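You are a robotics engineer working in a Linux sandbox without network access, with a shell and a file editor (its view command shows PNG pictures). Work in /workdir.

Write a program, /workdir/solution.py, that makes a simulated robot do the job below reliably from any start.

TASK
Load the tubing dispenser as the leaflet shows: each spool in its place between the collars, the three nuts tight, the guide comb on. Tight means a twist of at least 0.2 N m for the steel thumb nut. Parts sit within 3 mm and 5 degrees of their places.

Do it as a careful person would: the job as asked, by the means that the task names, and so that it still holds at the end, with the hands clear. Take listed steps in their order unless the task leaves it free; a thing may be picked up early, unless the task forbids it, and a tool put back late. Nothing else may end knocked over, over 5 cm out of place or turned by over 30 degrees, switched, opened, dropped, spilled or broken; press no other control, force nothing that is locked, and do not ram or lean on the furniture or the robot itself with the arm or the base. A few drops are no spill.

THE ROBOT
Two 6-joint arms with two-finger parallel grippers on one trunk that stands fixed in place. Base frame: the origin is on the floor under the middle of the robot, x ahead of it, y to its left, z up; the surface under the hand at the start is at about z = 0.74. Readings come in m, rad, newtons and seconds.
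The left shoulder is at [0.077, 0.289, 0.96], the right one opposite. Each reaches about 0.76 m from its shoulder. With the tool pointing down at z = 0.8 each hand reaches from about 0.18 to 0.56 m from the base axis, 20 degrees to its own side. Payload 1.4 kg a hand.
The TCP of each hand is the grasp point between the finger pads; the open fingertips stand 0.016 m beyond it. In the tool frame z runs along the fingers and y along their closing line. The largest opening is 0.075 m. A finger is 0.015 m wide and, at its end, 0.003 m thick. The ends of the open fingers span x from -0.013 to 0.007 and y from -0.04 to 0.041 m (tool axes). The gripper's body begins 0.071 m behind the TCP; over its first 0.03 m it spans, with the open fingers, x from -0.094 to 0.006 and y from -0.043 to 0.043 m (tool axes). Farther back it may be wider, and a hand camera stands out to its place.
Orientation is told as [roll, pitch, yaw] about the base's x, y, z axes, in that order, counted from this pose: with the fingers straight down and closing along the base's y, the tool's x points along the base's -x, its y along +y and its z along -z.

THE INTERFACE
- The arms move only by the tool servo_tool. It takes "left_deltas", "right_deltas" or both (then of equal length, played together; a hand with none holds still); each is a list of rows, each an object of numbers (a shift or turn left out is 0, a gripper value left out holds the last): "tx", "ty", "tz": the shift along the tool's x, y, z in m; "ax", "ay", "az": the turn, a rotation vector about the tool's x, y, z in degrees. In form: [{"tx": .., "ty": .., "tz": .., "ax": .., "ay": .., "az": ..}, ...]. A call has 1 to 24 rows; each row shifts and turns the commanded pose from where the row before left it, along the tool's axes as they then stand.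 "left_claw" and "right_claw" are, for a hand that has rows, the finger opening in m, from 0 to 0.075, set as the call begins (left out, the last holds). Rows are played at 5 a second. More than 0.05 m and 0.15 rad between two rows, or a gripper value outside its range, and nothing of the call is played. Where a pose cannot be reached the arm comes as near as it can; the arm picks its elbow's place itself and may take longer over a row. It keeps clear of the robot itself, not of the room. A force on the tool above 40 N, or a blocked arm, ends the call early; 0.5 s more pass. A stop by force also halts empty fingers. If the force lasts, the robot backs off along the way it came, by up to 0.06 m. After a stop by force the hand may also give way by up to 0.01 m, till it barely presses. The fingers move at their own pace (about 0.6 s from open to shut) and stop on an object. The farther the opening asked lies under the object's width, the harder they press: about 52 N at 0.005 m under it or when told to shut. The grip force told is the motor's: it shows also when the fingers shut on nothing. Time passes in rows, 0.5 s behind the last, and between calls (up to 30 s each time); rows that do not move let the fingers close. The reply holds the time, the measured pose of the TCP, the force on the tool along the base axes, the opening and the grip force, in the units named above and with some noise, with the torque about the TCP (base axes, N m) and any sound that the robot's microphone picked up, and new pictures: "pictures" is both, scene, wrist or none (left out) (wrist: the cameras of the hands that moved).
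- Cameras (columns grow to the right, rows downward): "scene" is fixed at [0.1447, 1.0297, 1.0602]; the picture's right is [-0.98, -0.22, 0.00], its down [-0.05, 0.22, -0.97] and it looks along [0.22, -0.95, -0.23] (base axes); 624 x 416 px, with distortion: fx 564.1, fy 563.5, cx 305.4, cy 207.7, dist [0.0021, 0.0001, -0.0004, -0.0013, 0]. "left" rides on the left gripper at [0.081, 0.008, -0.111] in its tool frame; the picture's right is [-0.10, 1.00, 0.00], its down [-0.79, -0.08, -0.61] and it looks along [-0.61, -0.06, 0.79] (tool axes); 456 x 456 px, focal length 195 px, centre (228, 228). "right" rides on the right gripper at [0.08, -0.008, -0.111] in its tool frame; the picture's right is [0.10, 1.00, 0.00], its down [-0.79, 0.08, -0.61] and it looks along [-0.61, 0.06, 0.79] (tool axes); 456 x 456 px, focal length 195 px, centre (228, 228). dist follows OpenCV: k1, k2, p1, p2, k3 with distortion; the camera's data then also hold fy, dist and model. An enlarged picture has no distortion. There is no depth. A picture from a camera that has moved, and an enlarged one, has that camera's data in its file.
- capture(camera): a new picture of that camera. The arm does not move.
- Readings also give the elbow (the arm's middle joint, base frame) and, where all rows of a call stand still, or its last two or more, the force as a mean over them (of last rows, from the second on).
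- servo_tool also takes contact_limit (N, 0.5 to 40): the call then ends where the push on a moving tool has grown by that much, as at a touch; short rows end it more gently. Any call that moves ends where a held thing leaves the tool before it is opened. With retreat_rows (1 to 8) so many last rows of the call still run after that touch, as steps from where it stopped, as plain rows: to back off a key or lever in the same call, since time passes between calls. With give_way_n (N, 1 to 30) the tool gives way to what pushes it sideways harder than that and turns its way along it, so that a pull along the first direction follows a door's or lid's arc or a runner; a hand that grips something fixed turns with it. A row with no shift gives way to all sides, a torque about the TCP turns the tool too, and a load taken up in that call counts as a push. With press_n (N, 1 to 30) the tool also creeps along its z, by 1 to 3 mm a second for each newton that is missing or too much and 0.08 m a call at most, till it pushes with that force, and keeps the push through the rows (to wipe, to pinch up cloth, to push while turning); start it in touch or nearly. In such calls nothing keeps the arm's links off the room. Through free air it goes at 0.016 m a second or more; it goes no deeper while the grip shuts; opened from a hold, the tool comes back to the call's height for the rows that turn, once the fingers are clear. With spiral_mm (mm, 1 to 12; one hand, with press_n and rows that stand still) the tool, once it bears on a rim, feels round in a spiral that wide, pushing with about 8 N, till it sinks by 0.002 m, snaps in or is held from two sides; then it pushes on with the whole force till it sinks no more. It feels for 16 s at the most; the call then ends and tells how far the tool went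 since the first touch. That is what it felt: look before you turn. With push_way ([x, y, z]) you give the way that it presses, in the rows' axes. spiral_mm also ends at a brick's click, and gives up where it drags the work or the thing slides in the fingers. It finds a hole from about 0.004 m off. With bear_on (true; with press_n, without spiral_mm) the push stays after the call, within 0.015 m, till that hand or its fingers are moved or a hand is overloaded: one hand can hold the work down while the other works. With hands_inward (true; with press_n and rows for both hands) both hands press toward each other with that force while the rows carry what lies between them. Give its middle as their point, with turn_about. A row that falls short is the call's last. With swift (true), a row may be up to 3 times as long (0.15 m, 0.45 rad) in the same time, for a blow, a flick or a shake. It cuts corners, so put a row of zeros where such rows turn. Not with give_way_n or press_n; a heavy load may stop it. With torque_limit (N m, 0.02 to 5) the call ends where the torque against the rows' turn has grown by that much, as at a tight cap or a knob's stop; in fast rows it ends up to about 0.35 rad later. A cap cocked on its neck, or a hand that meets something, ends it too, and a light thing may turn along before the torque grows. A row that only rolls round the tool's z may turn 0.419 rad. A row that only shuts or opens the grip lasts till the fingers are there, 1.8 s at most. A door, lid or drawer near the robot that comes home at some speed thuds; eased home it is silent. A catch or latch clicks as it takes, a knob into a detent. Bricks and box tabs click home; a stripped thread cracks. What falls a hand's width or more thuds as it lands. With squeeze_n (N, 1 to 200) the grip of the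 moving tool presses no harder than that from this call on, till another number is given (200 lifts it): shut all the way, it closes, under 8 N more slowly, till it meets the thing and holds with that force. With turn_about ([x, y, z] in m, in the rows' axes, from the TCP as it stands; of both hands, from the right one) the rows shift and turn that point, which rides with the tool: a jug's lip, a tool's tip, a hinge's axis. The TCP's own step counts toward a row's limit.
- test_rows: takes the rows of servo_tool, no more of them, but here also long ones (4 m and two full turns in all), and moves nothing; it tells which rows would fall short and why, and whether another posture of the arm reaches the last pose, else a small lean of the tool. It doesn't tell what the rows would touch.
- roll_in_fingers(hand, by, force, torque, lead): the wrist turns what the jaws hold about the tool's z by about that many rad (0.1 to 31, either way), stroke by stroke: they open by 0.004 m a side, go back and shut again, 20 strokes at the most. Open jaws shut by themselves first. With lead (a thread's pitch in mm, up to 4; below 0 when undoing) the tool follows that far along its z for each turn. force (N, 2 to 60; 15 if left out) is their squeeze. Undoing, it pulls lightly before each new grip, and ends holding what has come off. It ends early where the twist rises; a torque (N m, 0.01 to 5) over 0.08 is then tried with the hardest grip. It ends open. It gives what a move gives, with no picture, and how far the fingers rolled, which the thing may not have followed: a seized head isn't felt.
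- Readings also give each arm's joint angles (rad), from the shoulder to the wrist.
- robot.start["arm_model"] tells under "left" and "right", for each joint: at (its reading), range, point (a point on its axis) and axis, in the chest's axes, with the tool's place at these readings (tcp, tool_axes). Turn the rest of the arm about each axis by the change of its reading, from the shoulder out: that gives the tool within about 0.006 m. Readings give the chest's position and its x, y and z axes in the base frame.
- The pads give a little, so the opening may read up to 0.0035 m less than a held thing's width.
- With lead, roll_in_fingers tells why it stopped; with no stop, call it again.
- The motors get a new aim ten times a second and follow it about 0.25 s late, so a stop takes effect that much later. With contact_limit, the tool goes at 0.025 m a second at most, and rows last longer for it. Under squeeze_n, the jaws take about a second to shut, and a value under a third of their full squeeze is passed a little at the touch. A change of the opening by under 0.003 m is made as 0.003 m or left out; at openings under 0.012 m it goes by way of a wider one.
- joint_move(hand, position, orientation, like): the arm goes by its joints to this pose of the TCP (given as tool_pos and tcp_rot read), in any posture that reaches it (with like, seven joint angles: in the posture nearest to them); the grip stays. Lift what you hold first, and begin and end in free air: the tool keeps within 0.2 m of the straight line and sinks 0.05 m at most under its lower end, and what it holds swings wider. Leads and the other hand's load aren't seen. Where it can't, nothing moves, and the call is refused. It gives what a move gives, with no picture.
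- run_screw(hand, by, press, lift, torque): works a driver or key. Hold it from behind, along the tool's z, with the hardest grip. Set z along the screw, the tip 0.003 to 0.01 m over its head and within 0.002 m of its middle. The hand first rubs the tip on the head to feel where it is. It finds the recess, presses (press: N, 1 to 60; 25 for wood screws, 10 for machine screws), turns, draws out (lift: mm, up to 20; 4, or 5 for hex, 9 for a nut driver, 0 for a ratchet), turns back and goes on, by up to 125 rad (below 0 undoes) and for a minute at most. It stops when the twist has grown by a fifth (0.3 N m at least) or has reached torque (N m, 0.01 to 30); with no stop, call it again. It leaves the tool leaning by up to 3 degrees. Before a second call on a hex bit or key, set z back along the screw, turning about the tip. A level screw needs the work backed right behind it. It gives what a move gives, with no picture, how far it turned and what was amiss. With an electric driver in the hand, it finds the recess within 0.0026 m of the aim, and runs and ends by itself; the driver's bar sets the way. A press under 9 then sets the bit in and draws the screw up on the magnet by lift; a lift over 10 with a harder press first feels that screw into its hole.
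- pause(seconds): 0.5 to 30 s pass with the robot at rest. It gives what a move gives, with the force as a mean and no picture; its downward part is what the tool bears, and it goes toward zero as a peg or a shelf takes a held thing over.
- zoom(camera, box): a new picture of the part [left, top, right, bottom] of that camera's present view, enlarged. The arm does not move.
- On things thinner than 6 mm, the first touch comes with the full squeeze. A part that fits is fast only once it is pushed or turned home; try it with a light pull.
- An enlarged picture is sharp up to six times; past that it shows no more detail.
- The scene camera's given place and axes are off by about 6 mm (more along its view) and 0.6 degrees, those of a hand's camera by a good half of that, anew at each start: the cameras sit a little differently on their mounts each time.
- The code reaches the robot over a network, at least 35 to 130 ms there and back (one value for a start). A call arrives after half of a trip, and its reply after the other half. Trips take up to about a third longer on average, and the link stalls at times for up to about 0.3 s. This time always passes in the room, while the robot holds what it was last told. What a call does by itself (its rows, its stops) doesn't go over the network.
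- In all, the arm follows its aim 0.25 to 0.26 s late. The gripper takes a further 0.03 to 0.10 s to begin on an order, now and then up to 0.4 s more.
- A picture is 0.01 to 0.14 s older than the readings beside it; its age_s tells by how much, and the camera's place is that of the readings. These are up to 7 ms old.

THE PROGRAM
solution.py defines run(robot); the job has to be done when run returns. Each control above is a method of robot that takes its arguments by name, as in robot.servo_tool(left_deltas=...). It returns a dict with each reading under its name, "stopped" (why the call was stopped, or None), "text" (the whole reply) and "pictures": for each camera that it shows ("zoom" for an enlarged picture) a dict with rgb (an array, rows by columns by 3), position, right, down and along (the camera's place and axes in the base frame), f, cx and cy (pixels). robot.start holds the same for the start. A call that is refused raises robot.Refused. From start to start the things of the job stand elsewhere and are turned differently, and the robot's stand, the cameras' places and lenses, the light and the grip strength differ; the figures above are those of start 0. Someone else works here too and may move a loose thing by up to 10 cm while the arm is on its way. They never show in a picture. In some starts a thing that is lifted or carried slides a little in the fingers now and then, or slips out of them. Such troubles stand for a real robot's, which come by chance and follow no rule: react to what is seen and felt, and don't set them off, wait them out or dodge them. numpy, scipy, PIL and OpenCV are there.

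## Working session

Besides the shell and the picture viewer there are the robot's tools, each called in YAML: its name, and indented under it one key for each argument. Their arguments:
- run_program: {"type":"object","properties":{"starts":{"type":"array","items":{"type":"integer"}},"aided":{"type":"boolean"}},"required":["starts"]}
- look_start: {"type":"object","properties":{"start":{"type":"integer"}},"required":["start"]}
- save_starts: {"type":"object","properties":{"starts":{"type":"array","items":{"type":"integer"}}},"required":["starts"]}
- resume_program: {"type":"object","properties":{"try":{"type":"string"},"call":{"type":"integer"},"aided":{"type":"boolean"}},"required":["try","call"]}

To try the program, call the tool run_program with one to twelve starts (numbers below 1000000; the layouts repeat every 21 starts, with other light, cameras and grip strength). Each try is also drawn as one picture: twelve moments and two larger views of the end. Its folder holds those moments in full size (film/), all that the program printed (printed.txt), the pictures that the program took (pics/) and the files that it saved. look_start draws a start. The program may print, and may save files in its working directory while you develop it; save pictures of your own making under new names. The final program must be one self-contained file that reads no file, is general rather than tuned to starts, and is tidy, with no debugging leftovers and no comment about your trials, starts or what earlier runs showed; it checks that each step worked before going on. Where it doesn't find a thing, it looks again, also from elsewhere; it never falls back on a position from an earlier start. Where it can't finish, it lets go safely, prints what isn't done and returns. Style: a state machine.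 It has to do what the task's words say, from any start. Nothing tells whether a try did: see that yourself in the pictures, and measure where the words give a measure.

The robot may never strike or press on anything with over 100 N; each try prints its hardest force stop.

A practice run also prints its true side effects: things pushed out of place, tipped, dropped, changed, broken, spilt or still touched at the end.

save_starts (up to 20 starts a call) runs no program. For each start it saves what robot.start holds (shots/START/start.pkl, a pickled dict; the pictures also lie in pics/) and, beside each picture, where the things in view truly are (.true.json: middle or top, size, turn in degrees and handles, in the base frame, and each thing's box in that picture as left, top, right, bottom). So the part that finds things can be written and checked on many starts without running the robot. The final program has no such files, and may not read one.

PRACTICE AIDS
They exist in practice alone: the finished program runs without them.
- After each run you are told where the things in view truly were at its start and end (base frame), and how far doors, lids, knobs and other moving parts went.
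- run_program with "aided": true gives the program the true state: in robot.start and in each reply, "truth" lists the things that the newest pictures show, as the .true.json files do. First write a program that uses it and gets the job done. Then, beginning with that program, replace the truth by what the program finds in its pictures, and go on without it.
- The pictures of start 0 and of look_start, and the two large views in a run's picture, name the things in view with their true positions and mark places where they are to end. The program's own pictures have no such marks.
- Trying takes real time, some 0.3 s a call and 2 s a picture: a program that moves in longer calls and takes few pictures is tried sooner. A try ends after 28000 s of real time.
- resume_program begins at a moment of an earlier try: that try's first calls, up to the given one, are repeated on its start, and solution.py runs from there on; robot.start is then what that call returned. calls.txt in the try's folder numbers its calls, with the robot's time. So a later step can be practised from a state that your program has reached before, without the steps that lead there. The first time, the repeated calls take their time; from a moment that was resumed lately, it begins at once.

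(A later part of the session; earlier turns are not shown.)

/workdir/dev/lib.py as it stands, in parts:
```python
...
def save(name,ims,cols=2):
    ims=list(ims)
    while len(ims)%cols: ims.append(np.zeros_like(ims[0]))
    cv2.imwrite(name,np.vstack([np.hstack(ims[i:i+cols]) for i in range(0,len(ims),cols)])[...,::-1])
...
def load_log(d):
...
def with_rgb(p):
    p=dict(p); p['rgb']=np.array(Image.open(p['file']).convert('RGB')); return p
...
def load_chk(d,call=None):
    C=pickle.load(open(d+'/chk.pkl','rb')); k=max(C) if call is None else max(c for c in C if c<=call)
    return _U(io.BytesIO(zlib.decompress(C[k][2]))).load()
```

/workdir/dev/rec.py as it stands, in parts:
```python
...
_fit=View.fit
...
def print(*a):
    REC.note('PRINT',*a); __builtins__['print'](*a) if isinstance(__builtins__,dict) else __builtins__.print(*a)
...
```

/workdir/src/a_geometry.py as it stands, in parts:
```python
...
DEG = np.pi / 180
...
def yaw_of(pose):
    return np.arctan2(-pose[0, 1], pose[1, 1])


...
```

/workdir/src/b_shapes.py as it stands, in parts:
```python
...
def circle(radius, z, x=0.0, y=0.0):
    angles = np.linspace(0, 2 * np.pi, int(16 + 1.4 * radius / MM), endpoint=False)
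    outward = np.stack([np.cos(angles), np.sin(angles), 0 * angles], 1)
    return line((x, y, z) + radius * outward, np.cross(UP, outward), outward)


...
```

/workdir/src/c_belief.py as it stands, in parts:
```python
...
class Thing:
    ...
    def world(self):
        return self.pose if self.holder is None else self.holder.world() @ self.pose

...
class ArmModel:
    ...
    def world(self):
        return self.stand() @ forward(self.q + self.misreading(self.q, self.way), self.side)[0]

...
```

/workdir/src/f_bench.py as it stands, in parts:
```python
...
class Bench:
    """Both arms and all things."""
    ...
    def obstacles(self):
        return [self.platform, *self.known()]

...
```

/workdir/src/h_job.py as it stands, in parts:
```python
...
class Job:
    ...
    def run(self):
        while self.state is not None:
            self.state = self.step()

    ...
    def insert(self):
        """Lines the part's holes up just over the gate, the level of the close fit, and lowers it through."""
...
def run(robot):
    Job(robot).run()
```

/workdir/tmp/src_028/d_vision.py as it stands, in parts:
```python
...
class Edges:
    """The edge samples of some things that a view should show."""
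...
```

```bash
cd /workdir; cat src/h_job.py; cat dev/rec.py dev/lib.py dev/res.py dev/ov.py dev/zv.py
```

```text
# ---------------------------------------------------------------- the state machine

IN_HAND = np.array([0.7 * MM, 0.3 * MM, 0.7 * MM, 0.5 * DEG, 1.5 * DEG, 0.7 * DEG])
SLID = np.array([1 * MM, 0.1 * MM, 1 * MM, 0.2 * DEG, 2 * DEG, 0.2 * DEG])
SEATED = np.array([0.4 * MM, 0.4 * MM, 0.7 * MM, 0.3 * DEG, 0.3 * DEG, 0.3 * DEG])
NUDGED = np.array([1 * MM, 1 * MM, 0, 0, 0, 0.4 * DEG])
RINGS = {kind for kind, _, _ in LAYERS}
HOLES = {"bar": (RODS[0], RODS[-1]), "comb": PIN_YS}
PITCH, ENOUGH_TWIST, AIMED_TWIST = 1.25 * MM, 0.32, 0.4
MOST_TROUBLES = 12


class Job:
    """Each state is a method that gives the next state."""

    def __init__(self, robot):
        self.robot, self.bench = robot, Bench(robot)
        self.planner = Planner(self.bench)
        self.placed, self.tight, self.plan = [], [], None
        self.troubles, self.tries, self.twist = 0, 0, 0.0
        self.state = self.survey

    def run(self):
        while self.state is not None:
            self.state = self.step()

    def step(self):
        try:
            return self.state()
        except (Trouble, self.robot.Refused) as trouble:
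            print(f"Step {len(self.placed) + 1}: {trouble}.")
            self.troubles += 1
            return self.recover if self.troubles <= MOST_TROUBLES else self.give_up

    def seat(self, part=None):
        """The place of a part: that of the next step, unless the part is on already."""
        return self.bench.base.world() @ frame(STEPS[self.placed.index(part) if part in self.placed else len(self.placed)][2])

    def candidates(self):
        """The parts at hand for the leaflet's next step; for want of the right spool, those of unknown colour."""
        kind, colour, _ = STEPS[len(self.placed)]
        loose = [part for part in self.bench.known() if part.kind == kind and part not in self.placed]
        return [part for part in loose if part.colour == colour] or [part for part in loose if part.colour is None]

    def slack_nuts(self):
        return [part for part in self.placed if part.kind == "nut" and part not in self.tight]

    def survey(self):
        """Both arms look over the table, and learn their errors by it."""
        for arm, number in itertools.product(self.bench.arms, range(4)):
            if self.bench.go_to(arm, self.bench.lookout(arm, number)):
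                self.bench.discover(arm.look())
        return self.search

    def search(self):
        """Looks for what is missing: round the place where the last part was, then from the lookouts."""
        bench, outlooks = self.bench, []
        if self.plan is not None and bench.missing():
            place = np.array([*self.plan.part.place()[:2], TABLE])
            outlooks = [(self.plan.arm, hand) for hand in bench.outlooks(self.plan.arm, place)]
        outlooks += [(arm, bench.lookout(arm, number)) for numbers in (range(4, len(LOOKOUTS)), range(4))
                     for arm in bench.arms for number in numbers]
        for arm, hand in outlooks:
            if bench.missing() and bench.go_to(arm, hand):
                bench.discover(arm.look())
        if not bench.base.known:
            raise Trouble("the base is not to be found")
        return self.carry if self.plan and self.plan.arm.load() else self.choose

    def recover(self):
        """Frees the hand after a trouble, and decides how to go on."""
        if self.plan is None:
            return self.search
        arm, part = self.plan.arm, self.plan.part
        self.planner.failed.append(self.plan)
        offset = part.place() - self.seat(part)[:3, 3]
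        at_seat = arm.load() and self.bench.base.known and length(offset[:2]) < 0.012
        if arm.load() and self.holds():
            if at_seat and offset[2] < self.planner.entry(self.seat()) - self.gate_depth():
                return self.release
            arm.move(lifted(arm.hand(), 0.015))
            return self.put_back if self.troubles > 1 else self.search
        if at_seat:
            return self.release
        if part not in self.placed:
            part.settle(part.world())
            for each in [part] + self.candidates() * (self.troubles > 1):
                each.known = False
        arm.grip(self.plan.grasp.opening, squeeze_n=200)
        if self.bench.clearance(arm, arm.hand(), arm.opening) < 0.012 or arm.hand()[2, 3] < TABLE + 0.04:
            arm.move(lifted(arm.hand(), 0.03))
        return self.search

    def holds(self):
        """Whether the fingers stand at the part's width."""
        return -5 * MM < self.plan.arm.opening - self.plan.grasp.width < 2 * MM

    def choose(self):
        if len(self.placed) == len(STEPS):
            return self.finish
        if len(self.placed) == len(STEPS) - 1 and self.slack_nuts():
            return self.reach_nut
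        if not self.candidates():
            raise Trouble(f"no {STEPS[len(self.placed)][0]} is to be found")
        goals = self.planner.stations(self.candidates()[0], self.seat())
        self.plan = best(self.planner.direct(part, goals) for part in self.candidates())
        if goals and (self.plan is None or self.plan.merit < FAIR_MERIT):
            part = self.plan.part if self.plan else self.candidates()[0]
            self.bench.map_table(part)
            self.plan = best([self.plan, self.planner.relay(part, goals)])
            if self.plan is None and part.kind == "bar":
                self.plan = self.planner.tow(part)
        if self.plan is None:
            raise Trouble(f"the {STEPS[len(self.placed)][0]} or its place is out of reach")
        return self.approach

    def approach(self):
        """Brings the fingers to the part, with a look from high and one from low above it."""
        bench, arm, part, grasp = self.bench, self.plan.arm, self.plan.part, self.plan.grasp
        part.pose = spun(part.pose, yaw_of(self.plan.source.pose) - yaw_of(part.world()))
        bench.park(bench.other(arm))
        arm.grip(grasp.opening)
        bench.travel(arm, lifted(part.world() @ grasp.hand, min(part.shape.height + 0.012, 0.045)))
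        part.doubt(RESTING * (1, 1, 0, 0, 0, 0.5 * (not part.shape.round)))
        if not bench.confirm(arm, part, around=0.06):
            raise Trouble(f"the {part.kind} is not where it was")
        if part not in self.candidates():
            return self.choose
        arm.move(lifted(part.world() @ grasp.hand, 0.014), shift=0.012)
        if not bench.confirm(arm, part, around=0.015):
            raise Trouble(f"the {part.kind} is not under the fingers")
        if part.colour != STEPS[len(self.placed)][1]:
            raise Trouble("the spool's colour is not to be made out")
        arm.land(part.world() @ grasp.hand, [GRIP_POINT], 2.2 * MM if grasp.width else 1.2 * MM)
        return self.tow if self.plan.aim == "tow" else self.pick

    def tow(self):
        """Draws the bar nearer by the corner of the shut fingers, which sits in a hole of it."""
        arm, bar, plan = self.plan.arm, self.plan.part, self.plan
        corner = transform(plan.grasp.hand, FINGER_CORNER)
        shift = transform(plan.goal.pose, corner) - transform(bar.world(), corner)
        pressed = lifted(arm.hand(), -0.014)
        arm.sink(0.014)
        REC.note("   hooked", (transform(inverse(bar.world()) @ arm.hand(), FINGER_CORNER) - corner) / MM)
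        arm.follow([shifted(pressed, part * shift) for part in paces(pressed, shifted(pressed, shift), 0.005)])
        REC.note("   towed", (transform(inverse(plan.goal.pose) @ arm.hand(), FINGER_CORNER) - corner) / MM)
        bar.settle(plan.goal.pose, RESTING * (2, 2, 1, 1, 1, 3))
        arm.move(lifted(arm.hand(), HOVER), shift=0.012)
        if not self.bench.confirm(arm, bar, around=0.04):
            raise Trouble("the bar is not where it was drawn to")
        self.troubles += 1
        return self.choose if self.troubles <= MOST_TROUBLES else self.give_up

    def pick(self):
        arm, part, grasp = self.plan.arm, self.plan.part, self.plan.grasp
        arm.grip(0)
        if not self.holds():
            raise Trouble(f"the fingers did not get the {part.kind}")
        hand = arm.hand()
        aside = (hand[:3, 3] - transform(part.world(), grasp.hand[:3, 3])) @ hand[:3, 1]
        self.plan.source.pose = part.world()
        part.settle(shifted(part.world(), aside * hand[:3, 1]), IN_HAND, arm)
        arm.move(lifted(hand, HOVER), shift=0.012)
        self.find_in_hand()
        return self.carry if self.plan.aim == "seat" else self.set_aside

    def find_in_hand(self, also=()):
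        """Measures how the part sits in the fingers, in which it may have slid."""
        arm, part = self.plan.arm, self.plan.part
        before = part.pose
        for size, least in ((1, 0.62), (5, GOOD_SCORE)):
            part.doubt(size * SLID)
            if self.holds() and self.bench.confirm(arm, part, 0.01 + 0.004 * size, also, least):
                REC.note("   slid", size, np.array(gap(before, part.pose)) / (MM, DEG))
                return
        raise Trouble(f"the {part.kind} is not in the hand as it was")

    def hand_for(self, pose):
        """The hand's pose that gives the part in it this pose."""
        return pose @ inverse(self.plan.part.world()) @ self.plan.arm.hand()

    def goal(self, height=0.0):
        """The pose that the part is to have at this height over its seat."""
        return lifted(self.seat(self.plan.part) @ self.plan.goal.turn, height)

    def holes(self, pose):
        return transform(pose, [(0, y * MM, 0) for y in HOLES.get(self.plan.part.kind, [0])])

    def height(self):
        """How far the highest hole of the part is over its seat."""
        return self.holes(self.plan.part.world())[:, 2].max() - self.goal()[2, 3]

    def set_aside(self):
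        arm, spot = self.plan.arm, self.plan.goal.pose
        self.bench.travel(arm, self.hand_for(lifted(spot, HOVER)))
        self.bench.observe(arm.look())
        self.find_in_hand()
        return self.set_down(self.hand_for(spot), spot)

    def put_back(self):
        """Takes the part back to where it came from, for a new grasp."""
        source, arm = self.plan.source, self.plan.arm
        hand = source.pose @ source.grasp.hand
        hand = lifted(hand, max(source.pose[2, 3] - transform(hand @ inverse(arm.hand()), self.plan.part.skin())[:, 2].min(), 0))
        self.bench.park(self.bench.other(arm))
        self.bench.travel(arm, lifted(hand, HOVER))
        return self.set_down(hand, source.pose)

    def set_down(self, hand, spot):
        arm, part = self.plan.arm, self.plan.part
        arm.move(lifted(hand, -2 * MM), shift=0.008)
        arm.grip(self.plan.grasp.opening)
        part.settle(standing(*part.place()[:2], spot[2, 3], yaw_of(part.world())))
        arm.move(lifted(arm.hand(), part.shape.height + 0.015), shift=0.015)
        if not self.bench.confirm(arm, part, around=0.03):
            raise Trouble(f"the {part.kind} does not stand where it was set down")
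        return self.choose

    def held(self):
        """The grasp as it has turned out."""
        return Grasp(inverse(self.plan.part.world()) @ self.plan.arm.hand(), self.plan.grasp.width)

    def off_plan(self):
        """Whether the part has slid, or the base has moved, too far for the plan to hold."""
        return any(distance > 7 * MM or angle > 7 * DEG for distance, angle
                   in (gap(self.held().hand, self.plan.grasp.hand), gap(self.seat(), self.plan.goal.place)))

    def carry(self):
        plan = self.plan
        if plan.aim == "aside":
            return self.set_aside
        if self.off_plan():
            goal = self.planner.station(plan.arm, plan.part, self.seat(), self.held())
            REC.note("   replanned", goal and goal.merit)
            if goal is None:
                raise Trouble(f"the {plan.part.kind} can't be seated as it is held")
            plan.goal, plan.grasp = goal, goal.grasp
        self.bench.park(self.bench.other(plan.arm))
        self.bench.travel(plan.arm, self.hand_for(self.goal(self.planner.rise(self.seat()))))
        self.find_base()
        self.tries = 0
        return self.insert

    def find_base(self):
        """Measures where the base stands, which any touch may have shifted."""
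        base = self.bench.base
        base.doubt(NUDGED)
        base.known = self.bench.confirm(self.plan.arm, base)
        if not base.known:
            raise Trouble("the base is not where it was")
        return True

    def again(self, state, most, complaint):
        """Gives this state for one more try, unless there have been too many."""
        self.tries += 1
        if self.tries > most:
            raise Trouble(complaint)
        return state

    def gate_depth(self):
        """How far under the tips of the rods or pins the part begins to be a close fit."""
        return (ROD_TOP - ROD_SHOULDER) * MM * (self.plan.part.kind in RINGS)

    def insert(self):
        """Lines the part's holes up just over the gate, the level of the close fit, and lowers it through."""
        arm, part = self.plan.arm, self.plan.part
        gate = self.planner.entry(self.seat()) - self.gate_depth()
        self.find_in_hand(self.holes(self.goal(gate - 0.02)))
        if self.off_plan():
            return self.carry
        behind = -0.4 * MM * arm_plane(arm.bearing(part.place()))[0]
        arm.land(self.hand_for(shifted(self.goal(gate + 4 * MM), behind)),
                 transform(inverse(arm.hand()), self.holes(part.world())), 1.3 * MM if part.kind in RINGS else 0.8 * MM)
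        if part.kind == "nut":
            return self.start_nut
        arm.sink(self.height() - gate + 0.011)
        REC.note("   sunk", (self.height() - gate) / MM, (self.holes(self.goal()) - self.holes(part.world()))[:, :2].ravel() / MM, arm.reply[arm.name + "_force"])
        if self.height() > gate - 5 * MM:
            arm.move(self.hand_for(self.goal(gate + 0.016)), shift=0.01)
            return self.again(self.insert, 5, f"the {part.kind} does not go on")
        arm.move(self.hand_for(self.goal(self.plan.goal.short)), shift=0.012)
        REC.note("   low", self.plan.goal.short / MM, self.height() / MM, arm.reply[arm.name + "_force"])
        return self.release

    def swing(self, first, last, height, hold, **options):
        """Takes the hand round the rod from one clockwise angle to another; hold is its pose in the nut's frame."""
        angles = np.linspace(first, last, int(abs(last - first) / 0.13) + 2)[1:]
        self.plan.arm.follow([spun(self.goal(height), -angle) @ hold for angle in angles], **options)

    def start_nut(self):
        """Gives the nut its first turn on the thread, and tries it with a light pull."""
        arm, part, gate = self.plan.arm, self.plan.part, self.planner.entry(self.seat())
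        hold, sweep = inverse(part.world()) @ arm.hand(), self.plan.goal.sweep
        arm.sink(self.height() - gate + 5 * MM)
        REC.note("   sunk", (self.height() - gate) / MM, (self.holes(self.goal()) - self.holes(part.world()))[:, :2].ravel() / MM, arm.reply[arm.name + "_force"])
        self.swing(0, sweep, gate - 3 * MM, hold)
        before = self.height()
        arm.move(lifted(arm.hand(), 9 * MM), shift=0.005)
        REC.note("   pulled", (before - gate) / MM, (self.height() - before) / MM, arm.reply[arm.name + "_force"])
        if self.height() - before > 5 * MM:
            self.swing(sweep, 0, gate + 0.016, hold)
            return self.again(self.insert, 7, "the nut does not take the thread")
        arm.move(lifted(arm.hand(), before - self.height()))
        return self.release

    def release(self):
        arm, part, seat = self.plan.arm, self.plan.part, self.seat()
        rise = self.planner.rise(seat) - self.height()
        arm.grip(self.plan.grasp.opening)
        part.settle(lifted(seat, self.planner.entry(seat) * (part.kind == "nut")), SEATED, self.bench.base)
        arm.move(lifted(arm.hand(), max(rise, 0)), shift=0.02)
        return self.check

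    def check(self):
        """Looks whether the part is in its place; if it doesn't seem so, also from elsewhere."""
        bench, arm, part = self.bench, self.plan.arm, self.plan.part
        if not (bench.confirm(arm, part, around=0.03)
                or any(bench.go_to(arm, hand) and self.find_base() and bench.confirm(arm, part, around=0.03)
                       for hand in bench.outlooks(arm, part.place()))):
            raise Trouble(f"the {part.kind} is not in its place")
        self.placed.append(part)
        self.troubles, self.planner.failed = 0, []
        return self.choose

    def reach_nut(self):
        """Brings the hand that can turn it best over the next slack nut."""
        nut = self.slack_nuts()[0]
        station = best(self.planner.stations(nut, self.seat(nut)))
        if station is None:
            raise Trouble("no hand can turn the nut")
        self.plan, self.tries, self.twist = Plan(nut, station, station), 0, 0.0
        self.bench.park(self.bench.other(station.arm))
        station.arm.grip(station.grasp.opening)
        self.bench.travel(station.arm, spun(self.goal(HOVER), -station.sweep / 2) @ station.grasp.hand)
        return self.gauge_nut

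    def gauge_nut(self):
        """Measures how high the nut stands. It is tight if it is down and has borne enough twist."""
        arm, nut = self.plan.arm, self.plan.part
        self.find_base()
        nut.doubt(np.array([0, 0, 1.5 * MM, 0, 0, 0]))
        if not self.bench.confirm(arm, nut, around=0.03):
            raise Trouble("the nut is not on its rod")
        REC.note("   gauge", self.height() / MM)
        if self.twist > ENOUGH_TWIST and self.height() < 2 * MM:
            self.tight.append(nut)
            self.troubles, self.planner.failed = 0, []
            return self.choose
        return self.again(self.run_down, 8, "the nut does not get tight")

    def run_down(self):
        """Spins the nut toward the bar with a grip so light that it slips when the nut gets there."""
        arm, nut, grasp, sweep = self.plan.arm, self.plan.part, self.plan.grasp, self.plan.goal.sweep
        left = max(self.height() + 1.2 * MM, 0.5 * MM)
        strokes = int(np.ceil(min(left / PITCH, 3.6) * 2 * np.pi / sweep))
        self.swing(sweep / 2, 0, HOVER, grasp.hand)
        arm.land(self.goal(self.height()) @ grasp.hand, [GRIP_POINT], 2.2 * MM)
        for stroke in range(strokes):
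            if stroke:
                self.swing(sweep, 0, self.height(), grasp.hand, wait=3, opening=grasp.width + 0.012)
            self.swing(0, sweep, self.height(), grasp.hand, wait=6, opening=0, squeeze_n=20)
            REC.note("   stroke", arm.twist(), transform(inverse(self.goal(self.height())), (arm.hand() @ inverse(grasp.hand))[:3, 3]) / MM)
            if not self.holds():
                raise Trouble("the fingers did not get the nut")
            nut.pose = lifted(nut.pose, -np.clip(self.height(), 0, PITCH * sweep / (2 * np.pi)))
            left -= PITCH * sweep / (2 * np.pi)
        self.swing(sweep, sweep / 2 - 20 * DEG, self.height(), grasp.hand, wait=3, opening=grasp.opening, squeeze_n=200)
        return self.tighten if left <= 0 else self.leave_nut

    def tighten(self):
        """Turns the nut on in small steps with the full grip, till the wrist feels the twist."""
        arm, nut, grasp = self.plan.arm, self.plan.part, self.plan.grasp
        angles = self.plan.goal.sweep / 2 + np.arange(-12, 13, 3) * DEG
        self.swing(angles[0] - 8 * DEG, angles[0], 0, grasp.hand)
        REC.note("   at", transform(inverse(self.goal()), (arm.hand() @ inverse(grasp.hand))[:3, 3]) / MM)
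        twists, self.twist = [0.0], 0.0
        arm.grip(0)
        for first, last in zip(angles, angles[1:]):
            if self.twist < AIMED_TWIST and self.holds():
                self.swing(first, last, 0, grasp.hand)
                twists.append(arm.twist())
                self.twist = np.mean(sorted(twists)[-2:])
        REC.note("   twists", twists[1:])
        arm.grip(grasp.opening)
        return self.leave_nut

    def leave_nut(self):
        self.plan.arm.move(spun(self.goal(HOVER), -self.plan.goal.sweep / 2) @ self.plan.grasp.hand, shift=0.012)
        return self.gauge_nut

    def finish(self):
        for arm in self.bench.arms:
            self.bench.park(arm)
        print("The dispenser is loaded.")

    def give_up(self):
        """Sets down what is held, takes the hands away and tells what is not done."""
        with contextlib.suppress(Trouble, self.robot.Refused):
            if self.plan and self.plan.arm.load() and self.holds():
                self.put_back()
        for arm in self.bench.arms:
            with contextlib.suppress(Trouble, self.robot.Refused):
                arm.grip(min(arm.opening + 0.02, 0.075))
                self.bench.park(arm)
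        left = [" ".join(filter(None, (colour, kind))) for kind, colour, _ in STEPS[len(self.placed):]]
        print(f"Not done. Not in place: {', '.join(left) or 'nothing'}. Nuts not tight: {len(RODS) - len(self.tight)}.")


def run(robot):
    Job(robot).run()

# ---- dev recorder
import pickle as _pk, traceback as _tb, time as _time, os as _os, sys as _sys, base64 as _b64, zlib as _zl, io as _io
np.set_printoptions(precision=1,suppress=True,linewidth=220)
class Rec:
    def __init__(s,robot):
        s._r=robot; s.start=robot.start; s.Refused=robot.Refused; s.log=[('start',{},s._strip(robot.start))]; s.notes=[]; s.truth=robot.start.get('truth'); s.lines=[]; s.base=0; s.fits=[]; s.chk={}
    def n(s): return s.base+len(s.log)-1
    def note(s,*a):
        s.lines.append('[%d] '%s.n()+' '.join(('%.2f'%x if isinstance(x,float) else str(x)) for x in a))
    def load(s,arm): p=arm.load(); return p and p.kind
    def _strip(s,r):
        r=dict(r); r.pop('arm_model',None)
        if 'pictures' in r: r['pictures']={k:{a:b for a,b in p.items() if a!='rgb'} for k,p in r['pictures'].items()}
        return r
    def __getattr__(s,n):
        if n.startswith('__'): raise AttributeError(n)
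        f=getattr(s._r,n)
        def g(**kw):
            try: r=f(**kw)
            except s.Refused as e:
                s.log.append((n,kw,str(e))); s.note('REFUSED',str(e)); raise
            s.log.append((n,kw,s._strip(r)))
            if r.get('truth'): s.truth=r['truth']
            if r.get('stopped'): s.note('STOPPED',r['stopped'])
            for l in r.get('text','').split('\n'):
                if 'sound' in l or 'heard' in l: s.note('SOUND',l)
            return r
        return g
_fit=View.fit
def _fit2(self,things,others,sought=()):
    r=_fit(self,things,others,sought)
    if hasattr(self,'last'):
        e,h=self.last; REC.fits.append((REC.n(),e.pixels.astype(np.float16),(h>0.4)))
    if sought: REC.note('   fit',' '.join('%s %.2f/%d'%(t.kind,*r[t]) for t in r if t in sought),'|',' '.join('%s %.2f/%d'%(t.kind[:5],*r[t]) for t in r if t not in sought and r[t][1] and r[t][0]<0.42))
    return r
View.fit=_fit2
class _P(_pk.Pickler):
    def persistent_id(s,o):
        if o is REC: return 'robot'
        if isinstance(o,Shape):
            for k,v in SHAPES.items(): 
                if v is o: return 'shape:'+k
        if o is PLATFORM: return 'class:PLATFORM'
        if isinstance(o,type) and globals().get(o.__name__) is o: return 'class:'+o.__name__
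class _U(_pk.Unpickler):
    def persistent_load(s,p):
        return REC if p=='robot' else SHAPES[p[6:]] if p.startswith('shape:') else globals()[p[6:]]
def _dump(job):
    st=job.state; job.state=st.__name__; keep=[a.reply for a in job.bench.arms]
    for a in job.bench.arms: a.reply=REC._strip(a.reply)
    f=_io.BytesIO(); _P(f).dump(job); job.state=st
    for a,k in zip(job.bench.arms,keep): a.reply=k
    return _zl.compress(f.getvalue())
def print(*a):
    REC.note('PRINT',*a); __builtins__['print'](*a) if isinstance(__builtins__,dict) else __builtins__.print(*a)
RESUME=None; STOP=lambda job: False; HOOK=None
def run(robot):
    global REC
    REC=Rec(robot); t0=_time.time(); job=None
    try:
        if RESUME:
            REC.base=RESUME[0]; job=_U(_io.BytesIO(_zl.decompress(_b64.b64decode(RESUME[1])))).load(); job.state=getattr(job,job.state)
        else: job=Job(REC)
        REC.job=job
        if HOOK: HOOK(job)
        while job.state is not None and not STOP(job):
            nm=REC.state=job.state.__name__; p=job.plan
            REC.note('==',nm,len(job.placed),*((p.part.kind,p.arm.name,'tilt %.0f'%(180-lean_of(p.grasp.hand)/DEG),'merit %.2f'%p.merit,p.aim,(p.goal.pose[:2,3]*100) if p.aim!='seat' else '','lean %.0f'%(lean_of(p.goal.pose)/DEG),p.grasp.hand[1,3]*1000) if nm=='approach' else ()))
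            if nm in ('choose','tighten','carry','start_nut','recover','gauge_nut','approach'): REC.chk[REC.n()]=(nm,len(job.placed),_dump(job))
            job.state=job.step() if hasattr(job,'step') else job.state()
        if job.state is not None: REC.chk[REC.n()]=(job.state.__name__,len(job.placed),_dump(job))
    except Exception: print(_tb.format_exc()[-700:])
    _pk.dump((REC.log,REC.notes),open('log.pkl','wb')); _pk.dump((REC.base,REC.fits),open('fits.pkl','wb')); _pk.dump(REC.chk,open('chk.pkl','wb')); open('notes.txt','w').write('\n'.join(REC.lines)+'\n')
    print('placed',len(job.placed) if job else 0,'tight',len(job.tight),'calls',REC.n(),'real %.0f s'%(_time.time()-t0))
import glob, sys, pickle, time
import numpy as np, cv2
np.set_printoptions(precision=2,suppress=True,linewidth=220)
for _f in sorted(glob.glob('/workdir/src/*.py')): exec(compile(open(_f).read(),_f,'exec'),globals())
def draw(view,k=2):
    im=cv2.resize(view.rgb,None,fx=k,fy=k,interpolation=cv2.INTER_CUBIC)
    if hasattr(view,'last'):
        e,h=view.last
        for (u,v),w in zip(e.pixels,h): cv2.circle(im,(int((u+.5)*k),int((v+.5)*k)),1,(0,255,0) if w>0.4 else (255,0,0),-1)
    return im
def save(name,ims,cols=2):
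    ims=list(ims)
    while len(ims)%cols: ims.append(np.zeros_like(ims[0]))
    cv2.imwrite(name,np.vstack([np.hstack(ims[i:i+cols]) for i in range(0,len(ims),cols)])[...,::-1])
def kind_of(name):
    for k,v in (('brass','brass collar'),('spacer','spacer'),('white','white collar'),('spool','spool'),('nut','nut'),('bar','bar'),('comb','comb')):
        if k in name: return v
from PIL import Image
import os
def load_log(d):
    log,notes=pickle.load(open(d+'/log.pkl','rb'))
    fs=sorted(glob.glob(d+'/pics/*.png'),key=lambda f:int(os.path.basename(f).split('_')[0]))
    for i,(n,kw,r) in enumerate(log):
        if isinstance(r,dict):
            for k,p in r.get('pictures',{}).items():
                f=next((f for f in fs if f.endswith('_'+k+'.png')),None); p['file']=f
                if f: fs.remove(f)
    return log,notes
def with_rgb(p):
    p=dict(p); p['rgb']=np.array(Image.open(p['file']).convert('RGB')); return p
import io, zlib
class _U(pickle.Unpickler):
    def persistent_load(s,p): return None if p=='robot' else SHAPES[p[6:]] if p.startswith('shape:') else globals()[p[6:]]
def load_chk(d,call=None):
    C=pickle.load(open(d+'/chk.pkl','rb')); k=max(C) if call is None else max(c for c in C if c<=call)
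    return _U(io.BytesIO(zlib.decompress(C[k][2]))).load()
# res.py RUN [call] : writes dev/r.py with the checkpoint at or before call
import sys,pickle,base64
C=pickle.load(open('/workdir/runs/'+sys.argv[1]+'/chk.pkl','rb'))
if len(sys.argv)<3: print({k:v[:2] for k,v in C.items()}); sys.exit()
k=max(c for c in C if c<=int(sys.argv[2])); print(k,C[k][:2])
open('/workdir/dev/r.py','w').write('RESUME=(%d,%r)\n'%(k,base64.b64encode(C[k][2]).decode()))
# ov.py RUN call call ... : overlays of fits -> tmp/a.png
import sys; sys.path.insert(0,'/workdir/dev')
from lib import *
d='/workdir/runs/'+sys.argv[1]; log,_=load_log(d); base,fits=pickle.load(open(d+'/fits.pkl','rb'))
args=sys.argv[2:]; plain='-p' in args; args=[a for a in args if a!='-p']
calls=[c for a in args for c in (range(int(a.split('-')[0]),int(a.split('-')[1])+1) if '-' in a else [int(a)])]
ims=[]
for c in calls:
    r=log[c-base][2]
    if not isinstance(r,dict): continue
    for k,p in r.get('pictures',{}).items():
        im=cv2.resize(with_rgb(p)['rgb'],(456,456)).copy(); F=[f for f in fits if f[0]==c]
        if F and not plain:
            for (u,v),h in zip(F[-1][1].astype(float),F[-1][2]): cv2.circle(im,(int(u+.5),int(v+.5)),1,(0,255,0) if h else (255,0,255),-1)
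        cv2.putText(im,str(c),(4,16),0,0.55,(255,255,0),2); ims.append(im)
save('/workdir/tmp/a.png',ims,min(4,len(ims)))
# zv.py RUN call l t r b [scale] ... : enlarged overlay
import sys; sys.path.insert(0,'/workdir/dev')
from lib import *
A=sys.argv[1:]; ims=[]
while A:
    d='/workdir/runs/'+A[0]; c,l,t,r,b=map(int,A[1:6]); A=A[6:]
    log,_=load_log(d); base,fits=pickle.load(open(d+'/fits.pkl','rb'))
    (k,p),=log[c-base][2]['pictures'].items(); s=1400/(r-l)
    im=cv2.resize(with_rgb(p)['rgb'][t:b,l:r],(1400,int((b-t)*s)),interpolation=cv2.INTER_CUBIC)
    F=[f for f in fits if f[0]==c]
    for (u,v),h in zip(F[-1][1].astype(float),F[-1][2]): cv2.circle(im,(int((u+.5-l)*s),int((v+.5-t)*s)),2,(0,255,0) if h else (255,0,255),-1)
    ims.append(im)
save('/workdir/tmp/a.png',ims,1)
```

```bash
cd /workdir; ls runs | tail -20; d=$(ls -d runs/031*2 | head -3); echo $d; ls runs/031*/ -d; nproc; free -g
```

```text
028_start2
028_start3
028_start4
028_start6
028_start7
028_start8
029_start0
030_start0
031_start0
031_start1
031_start10
031_start15
031_start16
031_start17
031_start2
031_start3
031_start4
031_start5
031_start7
031_start8
runs/031_start2
runs/031_start0/
runs/031_start1/
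runs/031_start10/
runs/031_start15/
runs/031_start16/
runs/031_start17/
runs/031_start2/
runs/031_start3/
runs/031_start4/
runs/031_start5/
runs/031_start7/
runs/031_start8/
2
               total        used        free      shared  buff/cache   available
Mem:               3           0           3           0           0           3
Swap:              0           0           0
```

```bash
cd /workdir; sed -n 1,110p runs/031_start2/notes.txt | cut -c1-200; python3 dev/ov.py 031_start2 24-36
```

```text
[0]    fit fingers 0.88/58 | 
[0]    fit fingers 0.99/58 | 
[0] == survey 0
[0]    way (0, 1) 0.02
[1]    way (0, 1) 0.02
[3]    fit base 0.65/472 | 
[3]    fit white collar 0.70/144 | 
[3]    fit white collar 0.62/143 | 
[3]    fit white collar 0.68/143 | 
[3]    fit brass collar 0.73/124 | 
[3]    fit brass collar 0.72/127 | 
[3]    fit brass collar 0.71/129 | 
[3]    fit nut 0.86/61 | 
[3]    fit spacer 0.61/137 | 
[3]    fit nut 0.93/61 | 
[3]    fit spacer 0.59/138 | 
[3]    fit spacer 0.63/136 | 
[3]    fit comb 0.61/272 | 
[3]    fit spool 0.43/302 | 
[3]    fit spool 0.49/274 | 
[3]    fit spool 0.49/306 | 
[3]    fit nut 0.82/61 | 
[3]    fit bar 0.21/166 | 
[3]    fit bar 0.34/227 | 
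[3]    fit bar 0.31/184 | 
[3]    way (0, 1) 0.02
[5]    fit base 0.07/548 | space 0.31/120 white 0.27/141 white 0.24/97 nut 0.33/61 nut 0.14/50 comb 0.20/286
[5]    fit spool 0.48/302 | 
[5]    fit bar 0.93/201 | 
[5]    way (0, 1) 0.02
[7]    fit base 0.69/241 | 
[7]    way (0, 1) 0.02
[9]    fit  | brass 0.29/129 brass 0.25/129 comb 0.30/257
[9]    fit spool 0.50/265 | 
[9]    way (0, 1) 0.02
[11]    fit base 0.82/539 | spool 0.33/301
[11]    fit spool 0.42/299 | 
[11]    way (0, 1) 0.02
[13]    fit base 0.80/626 | 
[13]    way (0, 1) 0.02
[15]    fit base 0.81/302 | 
[15]    way (0, 1) 0.02
[17]    fit  | spool 0.42/299 spool 0.38/299
[17] == search 0
[17] == choose 0
[17] == approach 0 brass collar right tilt 45 merit 0.92 seat  lean 0 0.00
[18]    way (0, 1) 0.02
[20]    fit brass collar 0.72/135 | bar 0.20/155 nut 0.38/55
[22]    fit brass collar 0.75/135 | bar 0.16/90 nut 0.00/1
[23]    land [0.9 0.1] high [0.2]
[23] == pick 0
[26]    fit brass collar 0.79/107 | bar 0.39/83
[26]    slid 1 [0.8 0.1]
[26] == carry 0
[26]    way (0, 18, 1) 0.02
[28]    fit base 0.78/319 | 
[28] == insert 0
[29]    fit brass collar 0.82/107 | 
[29]    slid 1 [0.1 0.2]
[30]    land [-0.8  1.2] high [0.5]
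[32]    land [ 0.2 -1.1] high [1.4]
[33]    sunk -2.78 [-1.3 -0.9] [-1.0, -1.6, 5.6]
[34] == insert 0
[35]    fit brass collar 0.84/107 | base 0.21/51 spool 0.36/158
[35]    slid 1 [0.1 0. ]
[36]    land [-0.5 -0.4] high [-0.7]
[37]    sunk -2.48 [-1.2 -0.6] [-0.5, -0.9, 3.6]
[38] == insert 0
[39]    fit brass collar 0.87/107 | base 0.20/50 spool 0.35/156
[39]    slid 1 [0.2 0. ]
[40]    land [-0.1 -0.1] high [2.2]
[41]    sunk -2.56 [-1.8 -0.9] [-1.0, -1.6, 5.4]
[42] == insert 0
[43]    fit brass collar 0.85/107 | base 0.17/51 spool 0.32/161
[43]    slid 1 [0.2 0. ]
[44]    land [0.1 0.7] high [0.4]
[45]    sunk -3.23 [-1.6 -0.2] [-0.3, -2.2, 3.4]
[46] == insert 0
[47]    fit brass collar 0.85/107 | base 0.23/50 spool 0.30/166
[47]    slid 1 [0.1 0.1]
[48]    land [-0.6  1. ] high [0.3]
[49]    sunk -3.15 [-2.2  0.2] [0.3, -1.2, 3.3]
[50] == insert 0
[51]    fit brass collar 0.83/107 | base 0.22/50 spool 0.34/158
[51]    slid 1 [0.2 0. ]
[52]    land [-0.4 -1. ] high [1.5]
[53]    sunk -2.58 [-1.4 -0.8] [0.9, -1.1, 4.3]
[54] PRINT Step 1: the brass collar does not go on.
[54] == recover 0
[55] == search 0
[55] == carry 0
[55]    way (0, 1) 0.02
[57]    fit base 0.80/299 | 
[57] == insert 0
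[58]    fit brass collar 0.81/107 | 
[58]    slid 1 [0.3 0.7]
[59]    land [0.2 0.4] high [1.1]
[60]    sunk -2.88 [-2.3  0.2] [-0.9, -1.9, 5.3]
[61] == insert 0
[62]    fit brass collar 0.81/107 | base 0.16/56 spool 0.33/194
[62]    slid 1 [0.2 0.8]
[63]    land [0.3 0.4] high [0.5]
[64]    sunk -1.76 [-1.6 -0.2] [2.4, 1.5, 0.9]
[65] == insert 0
[66]    fit brass collar 0.83/107 | base 0.27/56 spool 0.36/194
[66]    slid 1 [0.1 0.1]
[67]    land [0.2 0.3] high [-1.5]
[68]    sunk -2.68 [-1.5  0.2] [-0.5, -0.5, 2.6]
[69] == insert 0
[70]    fit brass collar 0.85/107 | base 0.23/52 spool 0.32/175
```

View /workdir/tmp/a.png

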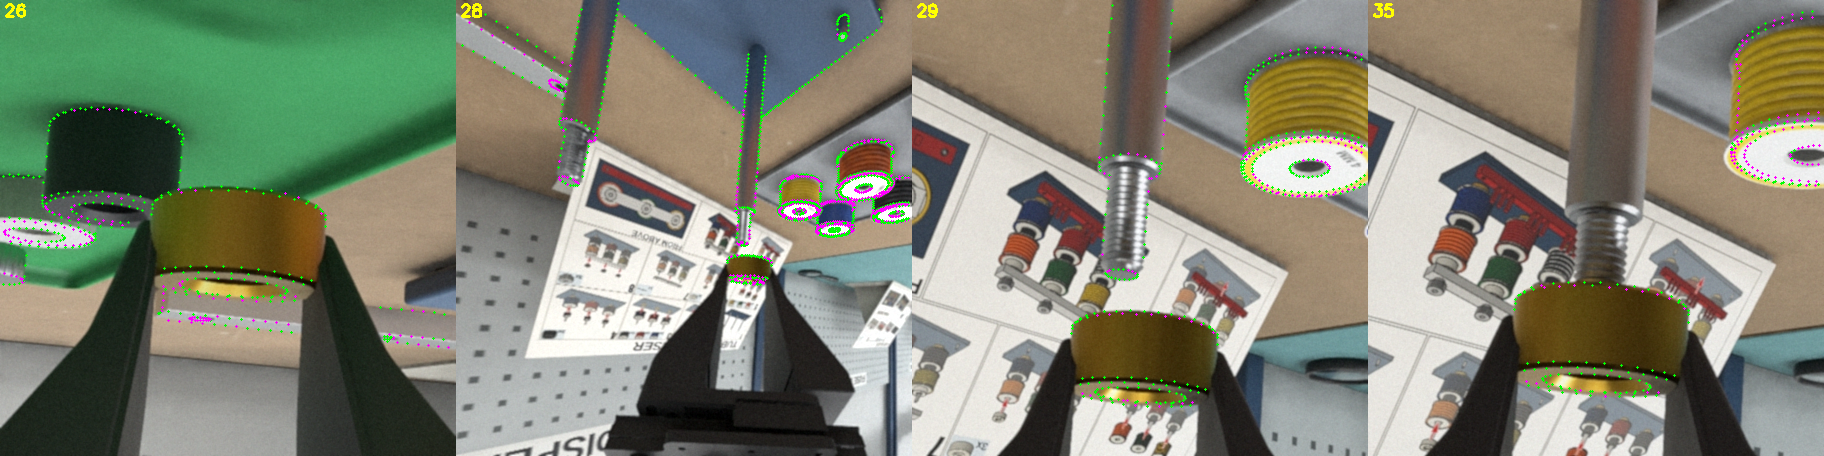

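```bash
cd /workdir; sed -n 110,160p runs/031_start2/notes.txt | cut -c1-200; cat > tmp/q1.py <<'E'
import sys; sys.path.insert(0,'/workdir/dev')
from lib import *
d='/workdir/runs/031_start2'; log,_=load_log(d)
for c in (0,28,29,35,39,57,58,62,85,90):
    r=log[c][2]
    if isinstance(r,dict) and r.get('truth'):
        for t in r['truth']:
            if 'base' in t['name'] or 'brass' in t['name']: print(c,{k:v for k,v in t.items() if k!='box'})
for c in (26,54,55,88):
    job=load_chk(d,c); print(c,job.bench.base.world()[:3,3]*1000,yaw_of(job.bench.base.world())/DEG)
E
python3 tmp/q1.py | cut -c1-220
```

```text
[70]    fit brass collar 0.85/107 | base 0.23/52 spool 0.32/175
[70]    slid 1 [0.2 0.1]
[71]    land [0.6 0.2] high [0.9]
[72]    sunk -1.14 [-1.4 -1.4] [-0.7, -0.7, 6.0]
[73] == insert 0
[74]    fit brass collar 0.85/107 | base 0.14/49 spool 0.33/154
[74]    slid 1 [0.1 0. ]
[75]    land [-1.  -0.5] high [3.7]
[77]    land [-0.7 -1.5] high [0.2]
[79]    land [-0.5 -0.4] high [2.7]
[80]    sunk -2.81 [-1.8 -0.7] [-1.4, -3.2, 7.8]
[81] == insert 0
[82]    fit brass collar 0.87/107 | base 0.19/50 spool 0.36/162
[82]    slid 1 [0.1 0. ]
[83]    land [-1.1 -1.4] high [3.8]
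[85]    land [1.  0.6] high [-1.9]
[86]    sunk -2.45 [-1.7 -0.5] [-0.4, -1.9, 4.7]
[87] PRINT Step 1: the brass collar does not go on.
[87] == recover 0
[88] == put_back 0
[88]    way (0, 17, 1) 0.02
[93]    fit brass collar 0.77/135 | bar 0.39/119
[93] == choose 0
[93] == approach 0 brass collar left tilt 45 merit 0.92 seat  lean 0 0.00
[93]    way (0, 1) 0.02
[95]    way (0, 1) 0.02
[97]    fit brass collar 0.86/135 | 
[99]    fit brass collar 0.86/135 | 
[100]    land [ 0.8 -0.8] high [-0.8]
[100] == pick 0
[103]    fit brass collar 0.86/116 | white 0.40/65
[103]    slid 1 [0.4 0.2]
[103] == carry 0
[103]    way (0, 20, 1) 0.02
[105]    fit base 0.76/531 | white 0.36/73
[105] == insert 0
[106]    fit brass collar 0.84/114 | 
[106]    slid 1 [0.2 0.1]
[107]    land [ 0.6 -0.1] high [1.4]
[108]    sunk -12.12 [ 0.7 -0.3] [-0.2, -0.8, 0.4]
[109]    low 29.70 29.96 [0.2, 0.8, 0.7]
[109] == release 0
[111] == check 0
[112]    fit brass collar 0.94/82 | 
[112] == choose 1
[112] == approach 1 brass collar right tilt 45 merit 0.92 seat  lean 0 0.00
[112]    way (0, 1) 0.02
[114]    way (0, 1) 0.02
[116]    fit brass collar 0.72/135 | bar 0.40/88 nut 0.39/61
[118]    fit brass collar 0.76/135 | 
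[119]    land [ 0.9 -0.4] high [-0.9]
0 {'name': 'brass foot collar', 'centre': [0.401, -0.223, 0.75], 'size': [0.026, 0.026, 0.012], 'yaw': -101.0, 'tilt': 0, 'foot_top_z': [0.744, 0.756]}
0 {'name': 'brass foot collar', 'centre': [0.389, -0.284, 0.75], 'size': [0.026, 0.026, 0.012], 'yaw': -101.0, 'tilt': 0, 'foot_top_z': [0.744, 0.756]}
0 {'name': 'brass foot collar', 'centre': [0.378, -0.345, 0.75], 'size': [0.026, 0.026, 0.012], 'yaw': -101.0, 'tilt': 0, 'foot_top_z': [0.744, 0.756]}
28 {'name': 'brass foot collar', 'centre': [0.534, 0.109, 0.904], 'size': [0.026, 0.026, 0.012], 'yaw': -73.0, 'tilt': 0, 'foot_top_z': [0.898, 0.91]}
28 {'name': 'brass foot collar', 'centre': [0.389, -0.284, 0.75], 'size': [0.026, 0.026, 0.012], 'yaw': -101.0, 'tilt': 0, 'foot_top_z': [0.744, 0.756]}
28 {'name': 'brass foot collar', 'centre': [0.378, -0.345, 0.75], 'size': [0.026, 0.026, 0.012], 'yaw': -101.0, 'tilt': 0, 'foot_top_z': [0.744, 0.756]}
29 {'name': 'brass foot collar', 'centre': [0.534, 0.109, 0.904], 'size': [0.026, 0.026, 0.012], 'yaw': -73.0, 'tilt': 0, 'foot_top_z': [0.898, 0.91]}
29 {'name': 'brass foot collar', 'centre': [0.389, -0.284, 0.75], 'size': [0.026, 0.026, 0.012], 'yaw': -101.0, 'tilt': 0, 'foot_top_z': [0.744, 0.756]}
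29 {'name': 'brass foot collar', 'centre': [0.378, -0.345, 0.75], 'size': [0.026, 0.026, 0.012], 'yaw': -101.0, 'tilt': 0, 'foot_top_z': [0.744, 0.756]}
35 {'name': 'brass foot collar', 'centre': [0.538, 0.107, 0.887], 'size': [0.026, 0.026, 0.012], 'yaw': -73.0, 'tilt': 0, 'foot_top_z': [0.881, 0.893]}
35 {'name': 'brass foot collar', 'centre': [0.389, -0.284, 0.75], 'size': [0.026, 0.026, 0.012], 'yaw': -101.0, 'tilt': 0, 'foot_top_z': [0.744, 0.756]}
35 {'name': 'brass foot collar', 'centre': [0.378, -0.345, 0.75], 'size': [0.026, 0.026, 0.012], 'yaw': -101.0, 'tilt': 0, 'foot_top_z': [0.744, 0.756]}
39 {'name': 'brass foot collar', 'centre': [0.537, 0.107, 0.886], 'size': [0.026, 0.026, 0.012], 'yaw': -73.0, 'tilt': 0, 'foot_top_z': [0.88, 0.892]}
39 {'name': 'brass foot collar', 'centre': [0.389, -0.284, 0.75], 'size': [0.026, 0.026, 0.012], 'yaw': -101.0, 'tilt': 0, 'foot_top_z': [0.744, 0.756]}
39 {'name': 'brass foot collar', 'centre': [0.378, -0.345, 0.75], 'size': [0.026, 0.026, 0.012], 'yaw': -101.0, 'tilt': 0, 'foot_top_z': [0.744, 0.756]}
57 {'name': 'brass foot collar', 'centre': [0.538, 0.109, 0.909], 'size': [0.026, 0.026, 0.012], 'yaw': -73.0, 'tilt': 0, 'foot_top_z': [0.903, 0.915]}
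57 {'name': 'brass foot collar', 'centre': [0.389, -0.284, 0.75], 'size': [0.026, 0.026, 0.012], 'yaw': -101.0, 'tilt': 0, 'foot_top_z': [0.744, 0.756]}
57 {'name': 'brass foot collar', 'centre': [0.378, -0.345, 0.75], 'size': [0.026, 0.026, 0.012], 'yaw': -101.0, 'tilt': 0, 'foot_top_z': [0.744, 0.756]}
58 {'name': 'brass foot collar', 'centre': [0.538, 0.109, 0.909], 'size': [0.026, 0.026, 0.012], 'yaw': -73.0, 'tilt': 0, 'foot_top_z': [0.903, 0.915]}
58 {'name': 'brass foot collar', 'centre': [0.389, -0.284, 0.75], 'size': [0.026, 0.026, 0.012], 'yaw': -101.0, 'tilt': 0, 'foot_top_z': [0.744, 0.756]}
58 {'name': 'brass foot collar', 'centre': [0.378, -0.345, 0.75], 'size': [0.026, 0.026, 0.012], 'yaw': -101.0, 'tilt': 0, 'foot_top_z': [0.744, 0.756]}
62 {'name': 'brass foot collar', 'centre': [0.538, 0.108, 0.892], 'size': [0.026, 0.026, 0.012], 'yaw': -73.0, 'tilt': 1, 'foot_top_z': [0.886, 0.899]}
62 {'name': 'brass foot collar', 'centre': [0.389, -0.284, 0.75], 'size': [0.026, 0.026, 0.012], 'yaw': -101.0, 'tilt': 0, 'foot_top_z': [0.744, 0.756]}
62 {'name': 'brass foot collar', 'centre': [0.378, -0.345, 0.75], 'size': [0.026, 0.026, 0.012], 'yaw': -101.0, 'tilt': 0, 'foot_top_z': [0.744, 0.756]}
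85 {'name': 'brass foot collar', 'centre': [0.537, 0.109, 0.877], 'size': [0.026, 0.026, 0.012], 'yaw': -73.0, 'tilt': 0, 'foot_top_z': [0.871, 0.883]}
85 {'name': 'brass foot collar', 'centre': [0.389, -0.284, 0.75], 'size': [0.026, 0.026, 0.012], 'yaw': -101.0, 'tilt': 0, 'foot_top_z': [0.744, 0.756]}
85 {'name': 'brass foot collar', 'centre': [0.378, -0.345, 0.75], 'size': [0.026, 0.026, 0.012], 'yaw': -101.0, 'tilt': 0, 'foot_top_z': [0.744, 0.756]}
90 {'name': 'brass foot collar', 'centre': [0.402, -0.223, 0.75], 'size': [0.026, 0.026, 0.012], 'yaw': -101.0, 'tilt': 0, 'foot_top_z': [0.744, 0.756]}
90 {'name': 'brass foot collar', 'centre': [0.389, -0.284, 0.75], 'size': [0.026, 0.026, 0.012], 'yaw': -101.0, 'tilt': 0, 'foot_top_z': [0.744, 0.756]}
90 {'name': 'brass foot collar', 'centre': [0.378, -0.345, 0.75], 'size': [0.026, 0.026, 0.012], 'yaw': -101.0, 'tilt': 0, 'foot_top_z': [0.744, 0.756]}
26 [536.15  24.25 740.11] 1.1324880394056585
54 [539.96  24.81 740.14] 1.538492498089144
55 [539.96  24.81 740.14] 1.538492498089144
88 [539.97  25.11 740.14] 1.6691453181481188
```

```bash
cd /workdir; cat > dev/replay.py <<'E'
# replay(run, call): job at the checkpoint, wired to a robot that gives the logged replies
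import sys; sys.path.insert(0,'/workdir/dev')
import lib
from lib import *
class Done(Exception): pass
class Fake:
    class Refused(Exception): pass
    def __init__(s,log,k,last,quiet=False): s.log,s.k,s.last=log,k,last; s.notes=[]; s.state=''; s.quiet=quiet
    def n(s): return s.k
    def load(s,a): return None
    def note(s,*a):
        if not s.quiet: print('[%d]'%s.k,*a)
    def __getattr__(s,n):
        if n.startswith('__'): raise AttributeError(n)
        def g(**kw):
            if s.k>=s.last: raise Done()
            s.k+=1; name,_,r=s.log[s.k]
            assert name==n,(s.k,name,n)
            r=dict(r); r['pictures']={k:with_rgb(p) for k,p in r.get('pictures',{}).items()}
            return r
        return g
def replay(run,call,last,quiet=False):
    d='/workdir/runs/'+run; log,_=load_log(d); C=pickle.load(open(d+'/chk.pkl','rb')); k=max(c for c in C if c<=call)
    job=load_chk(d,k); f=Fake(log,k,last,quiet); lib.REC=f; job.robot=f
    for a in job.bench.arms: a.robot=f
    job.state=getattr(job,job.state); return job,f
def go(job):
    try: job.run()
    except Done: pass
def model(view,things,others,k=2):
    im=cv2.resize(view.rgb,None,fx=k,fy=k,interpolation=cv2.INTER_CUBIC); e=Edges(view,things,others)
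    for u,v in e.pixels: cv2.circle(im,(int((u+.5)*k),int((v+.5)*k)),1,(0,255,0),-1)
    return im
E
cat > tmp/q2.py <<'E'
import sys; sys.path.insert(0,'/workdir/dev')
from replay import *
job,f=replay('031_start2',26,62)
ims=[]; _fit=Bench.fit
def fit(self,view,things,sought):
    a=model(view,things,self.obstacles(),1.3); r=_fit(self,view,things,sought)
    if f.k in(29,35,58,62): ims.extend([a,model(view,things,self.obstacles(),1.3)])
    return r
Bench.fit=fit; go(job); save('tmp/a.png',ims[0::2]+ims[1::2],4)
E
python3 tmp/q2.py | head -20
```

```text
[26]    way (0, 18, 1) 0.018
[29]    slid 1 [0.15 0.16]
[30]    land [-0.84  1.23] high [0.47]
[32]    land [ 0.17 -1.12] high [1.44]
[33]    sunk -2.778990970076625 [-1.26 -0.85] [-1.0, -1.6, 5.6]
[35]    slid 1 [0.11 0.05]
[36]    land [-0.52 -0.44] high [-0.68]
[37]    sunk -2.4786822872170515 [-1.25 -0.62] [-0.5, -0.9, 3.6]
[39]    slid 1 [0.2  0.03]
[40]    land [-0.1  -0.13] high [2.21]
[41]    sunk -2.5638355179370547 [-1.81 -0.89] [-1.0, -1.6, 5.4]
[43]    slid 1 [0.18 0.02]
[44]    land [0.09 0.66] high [0.35]
[45]    sunk -3.228225794442166 [-1.63 -0.18] [-0.3, -2.2, 3.4]
[47]    slid 1 [0.06 0.08]
[48]    land [-0.57  0.97] high [0.32]
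[49]    sunk -3.1545082165051057 [-2.19  0.21] [0.3, -1.2, 3.3]
[51]    slid 1 [0.24 0.05]
[52]    land [-0.37 -1.03] high [1.51]
[53]    sunk -2.577840127147471 [-1.41 -0.82] [0.9, -1.1, 4.3]
```

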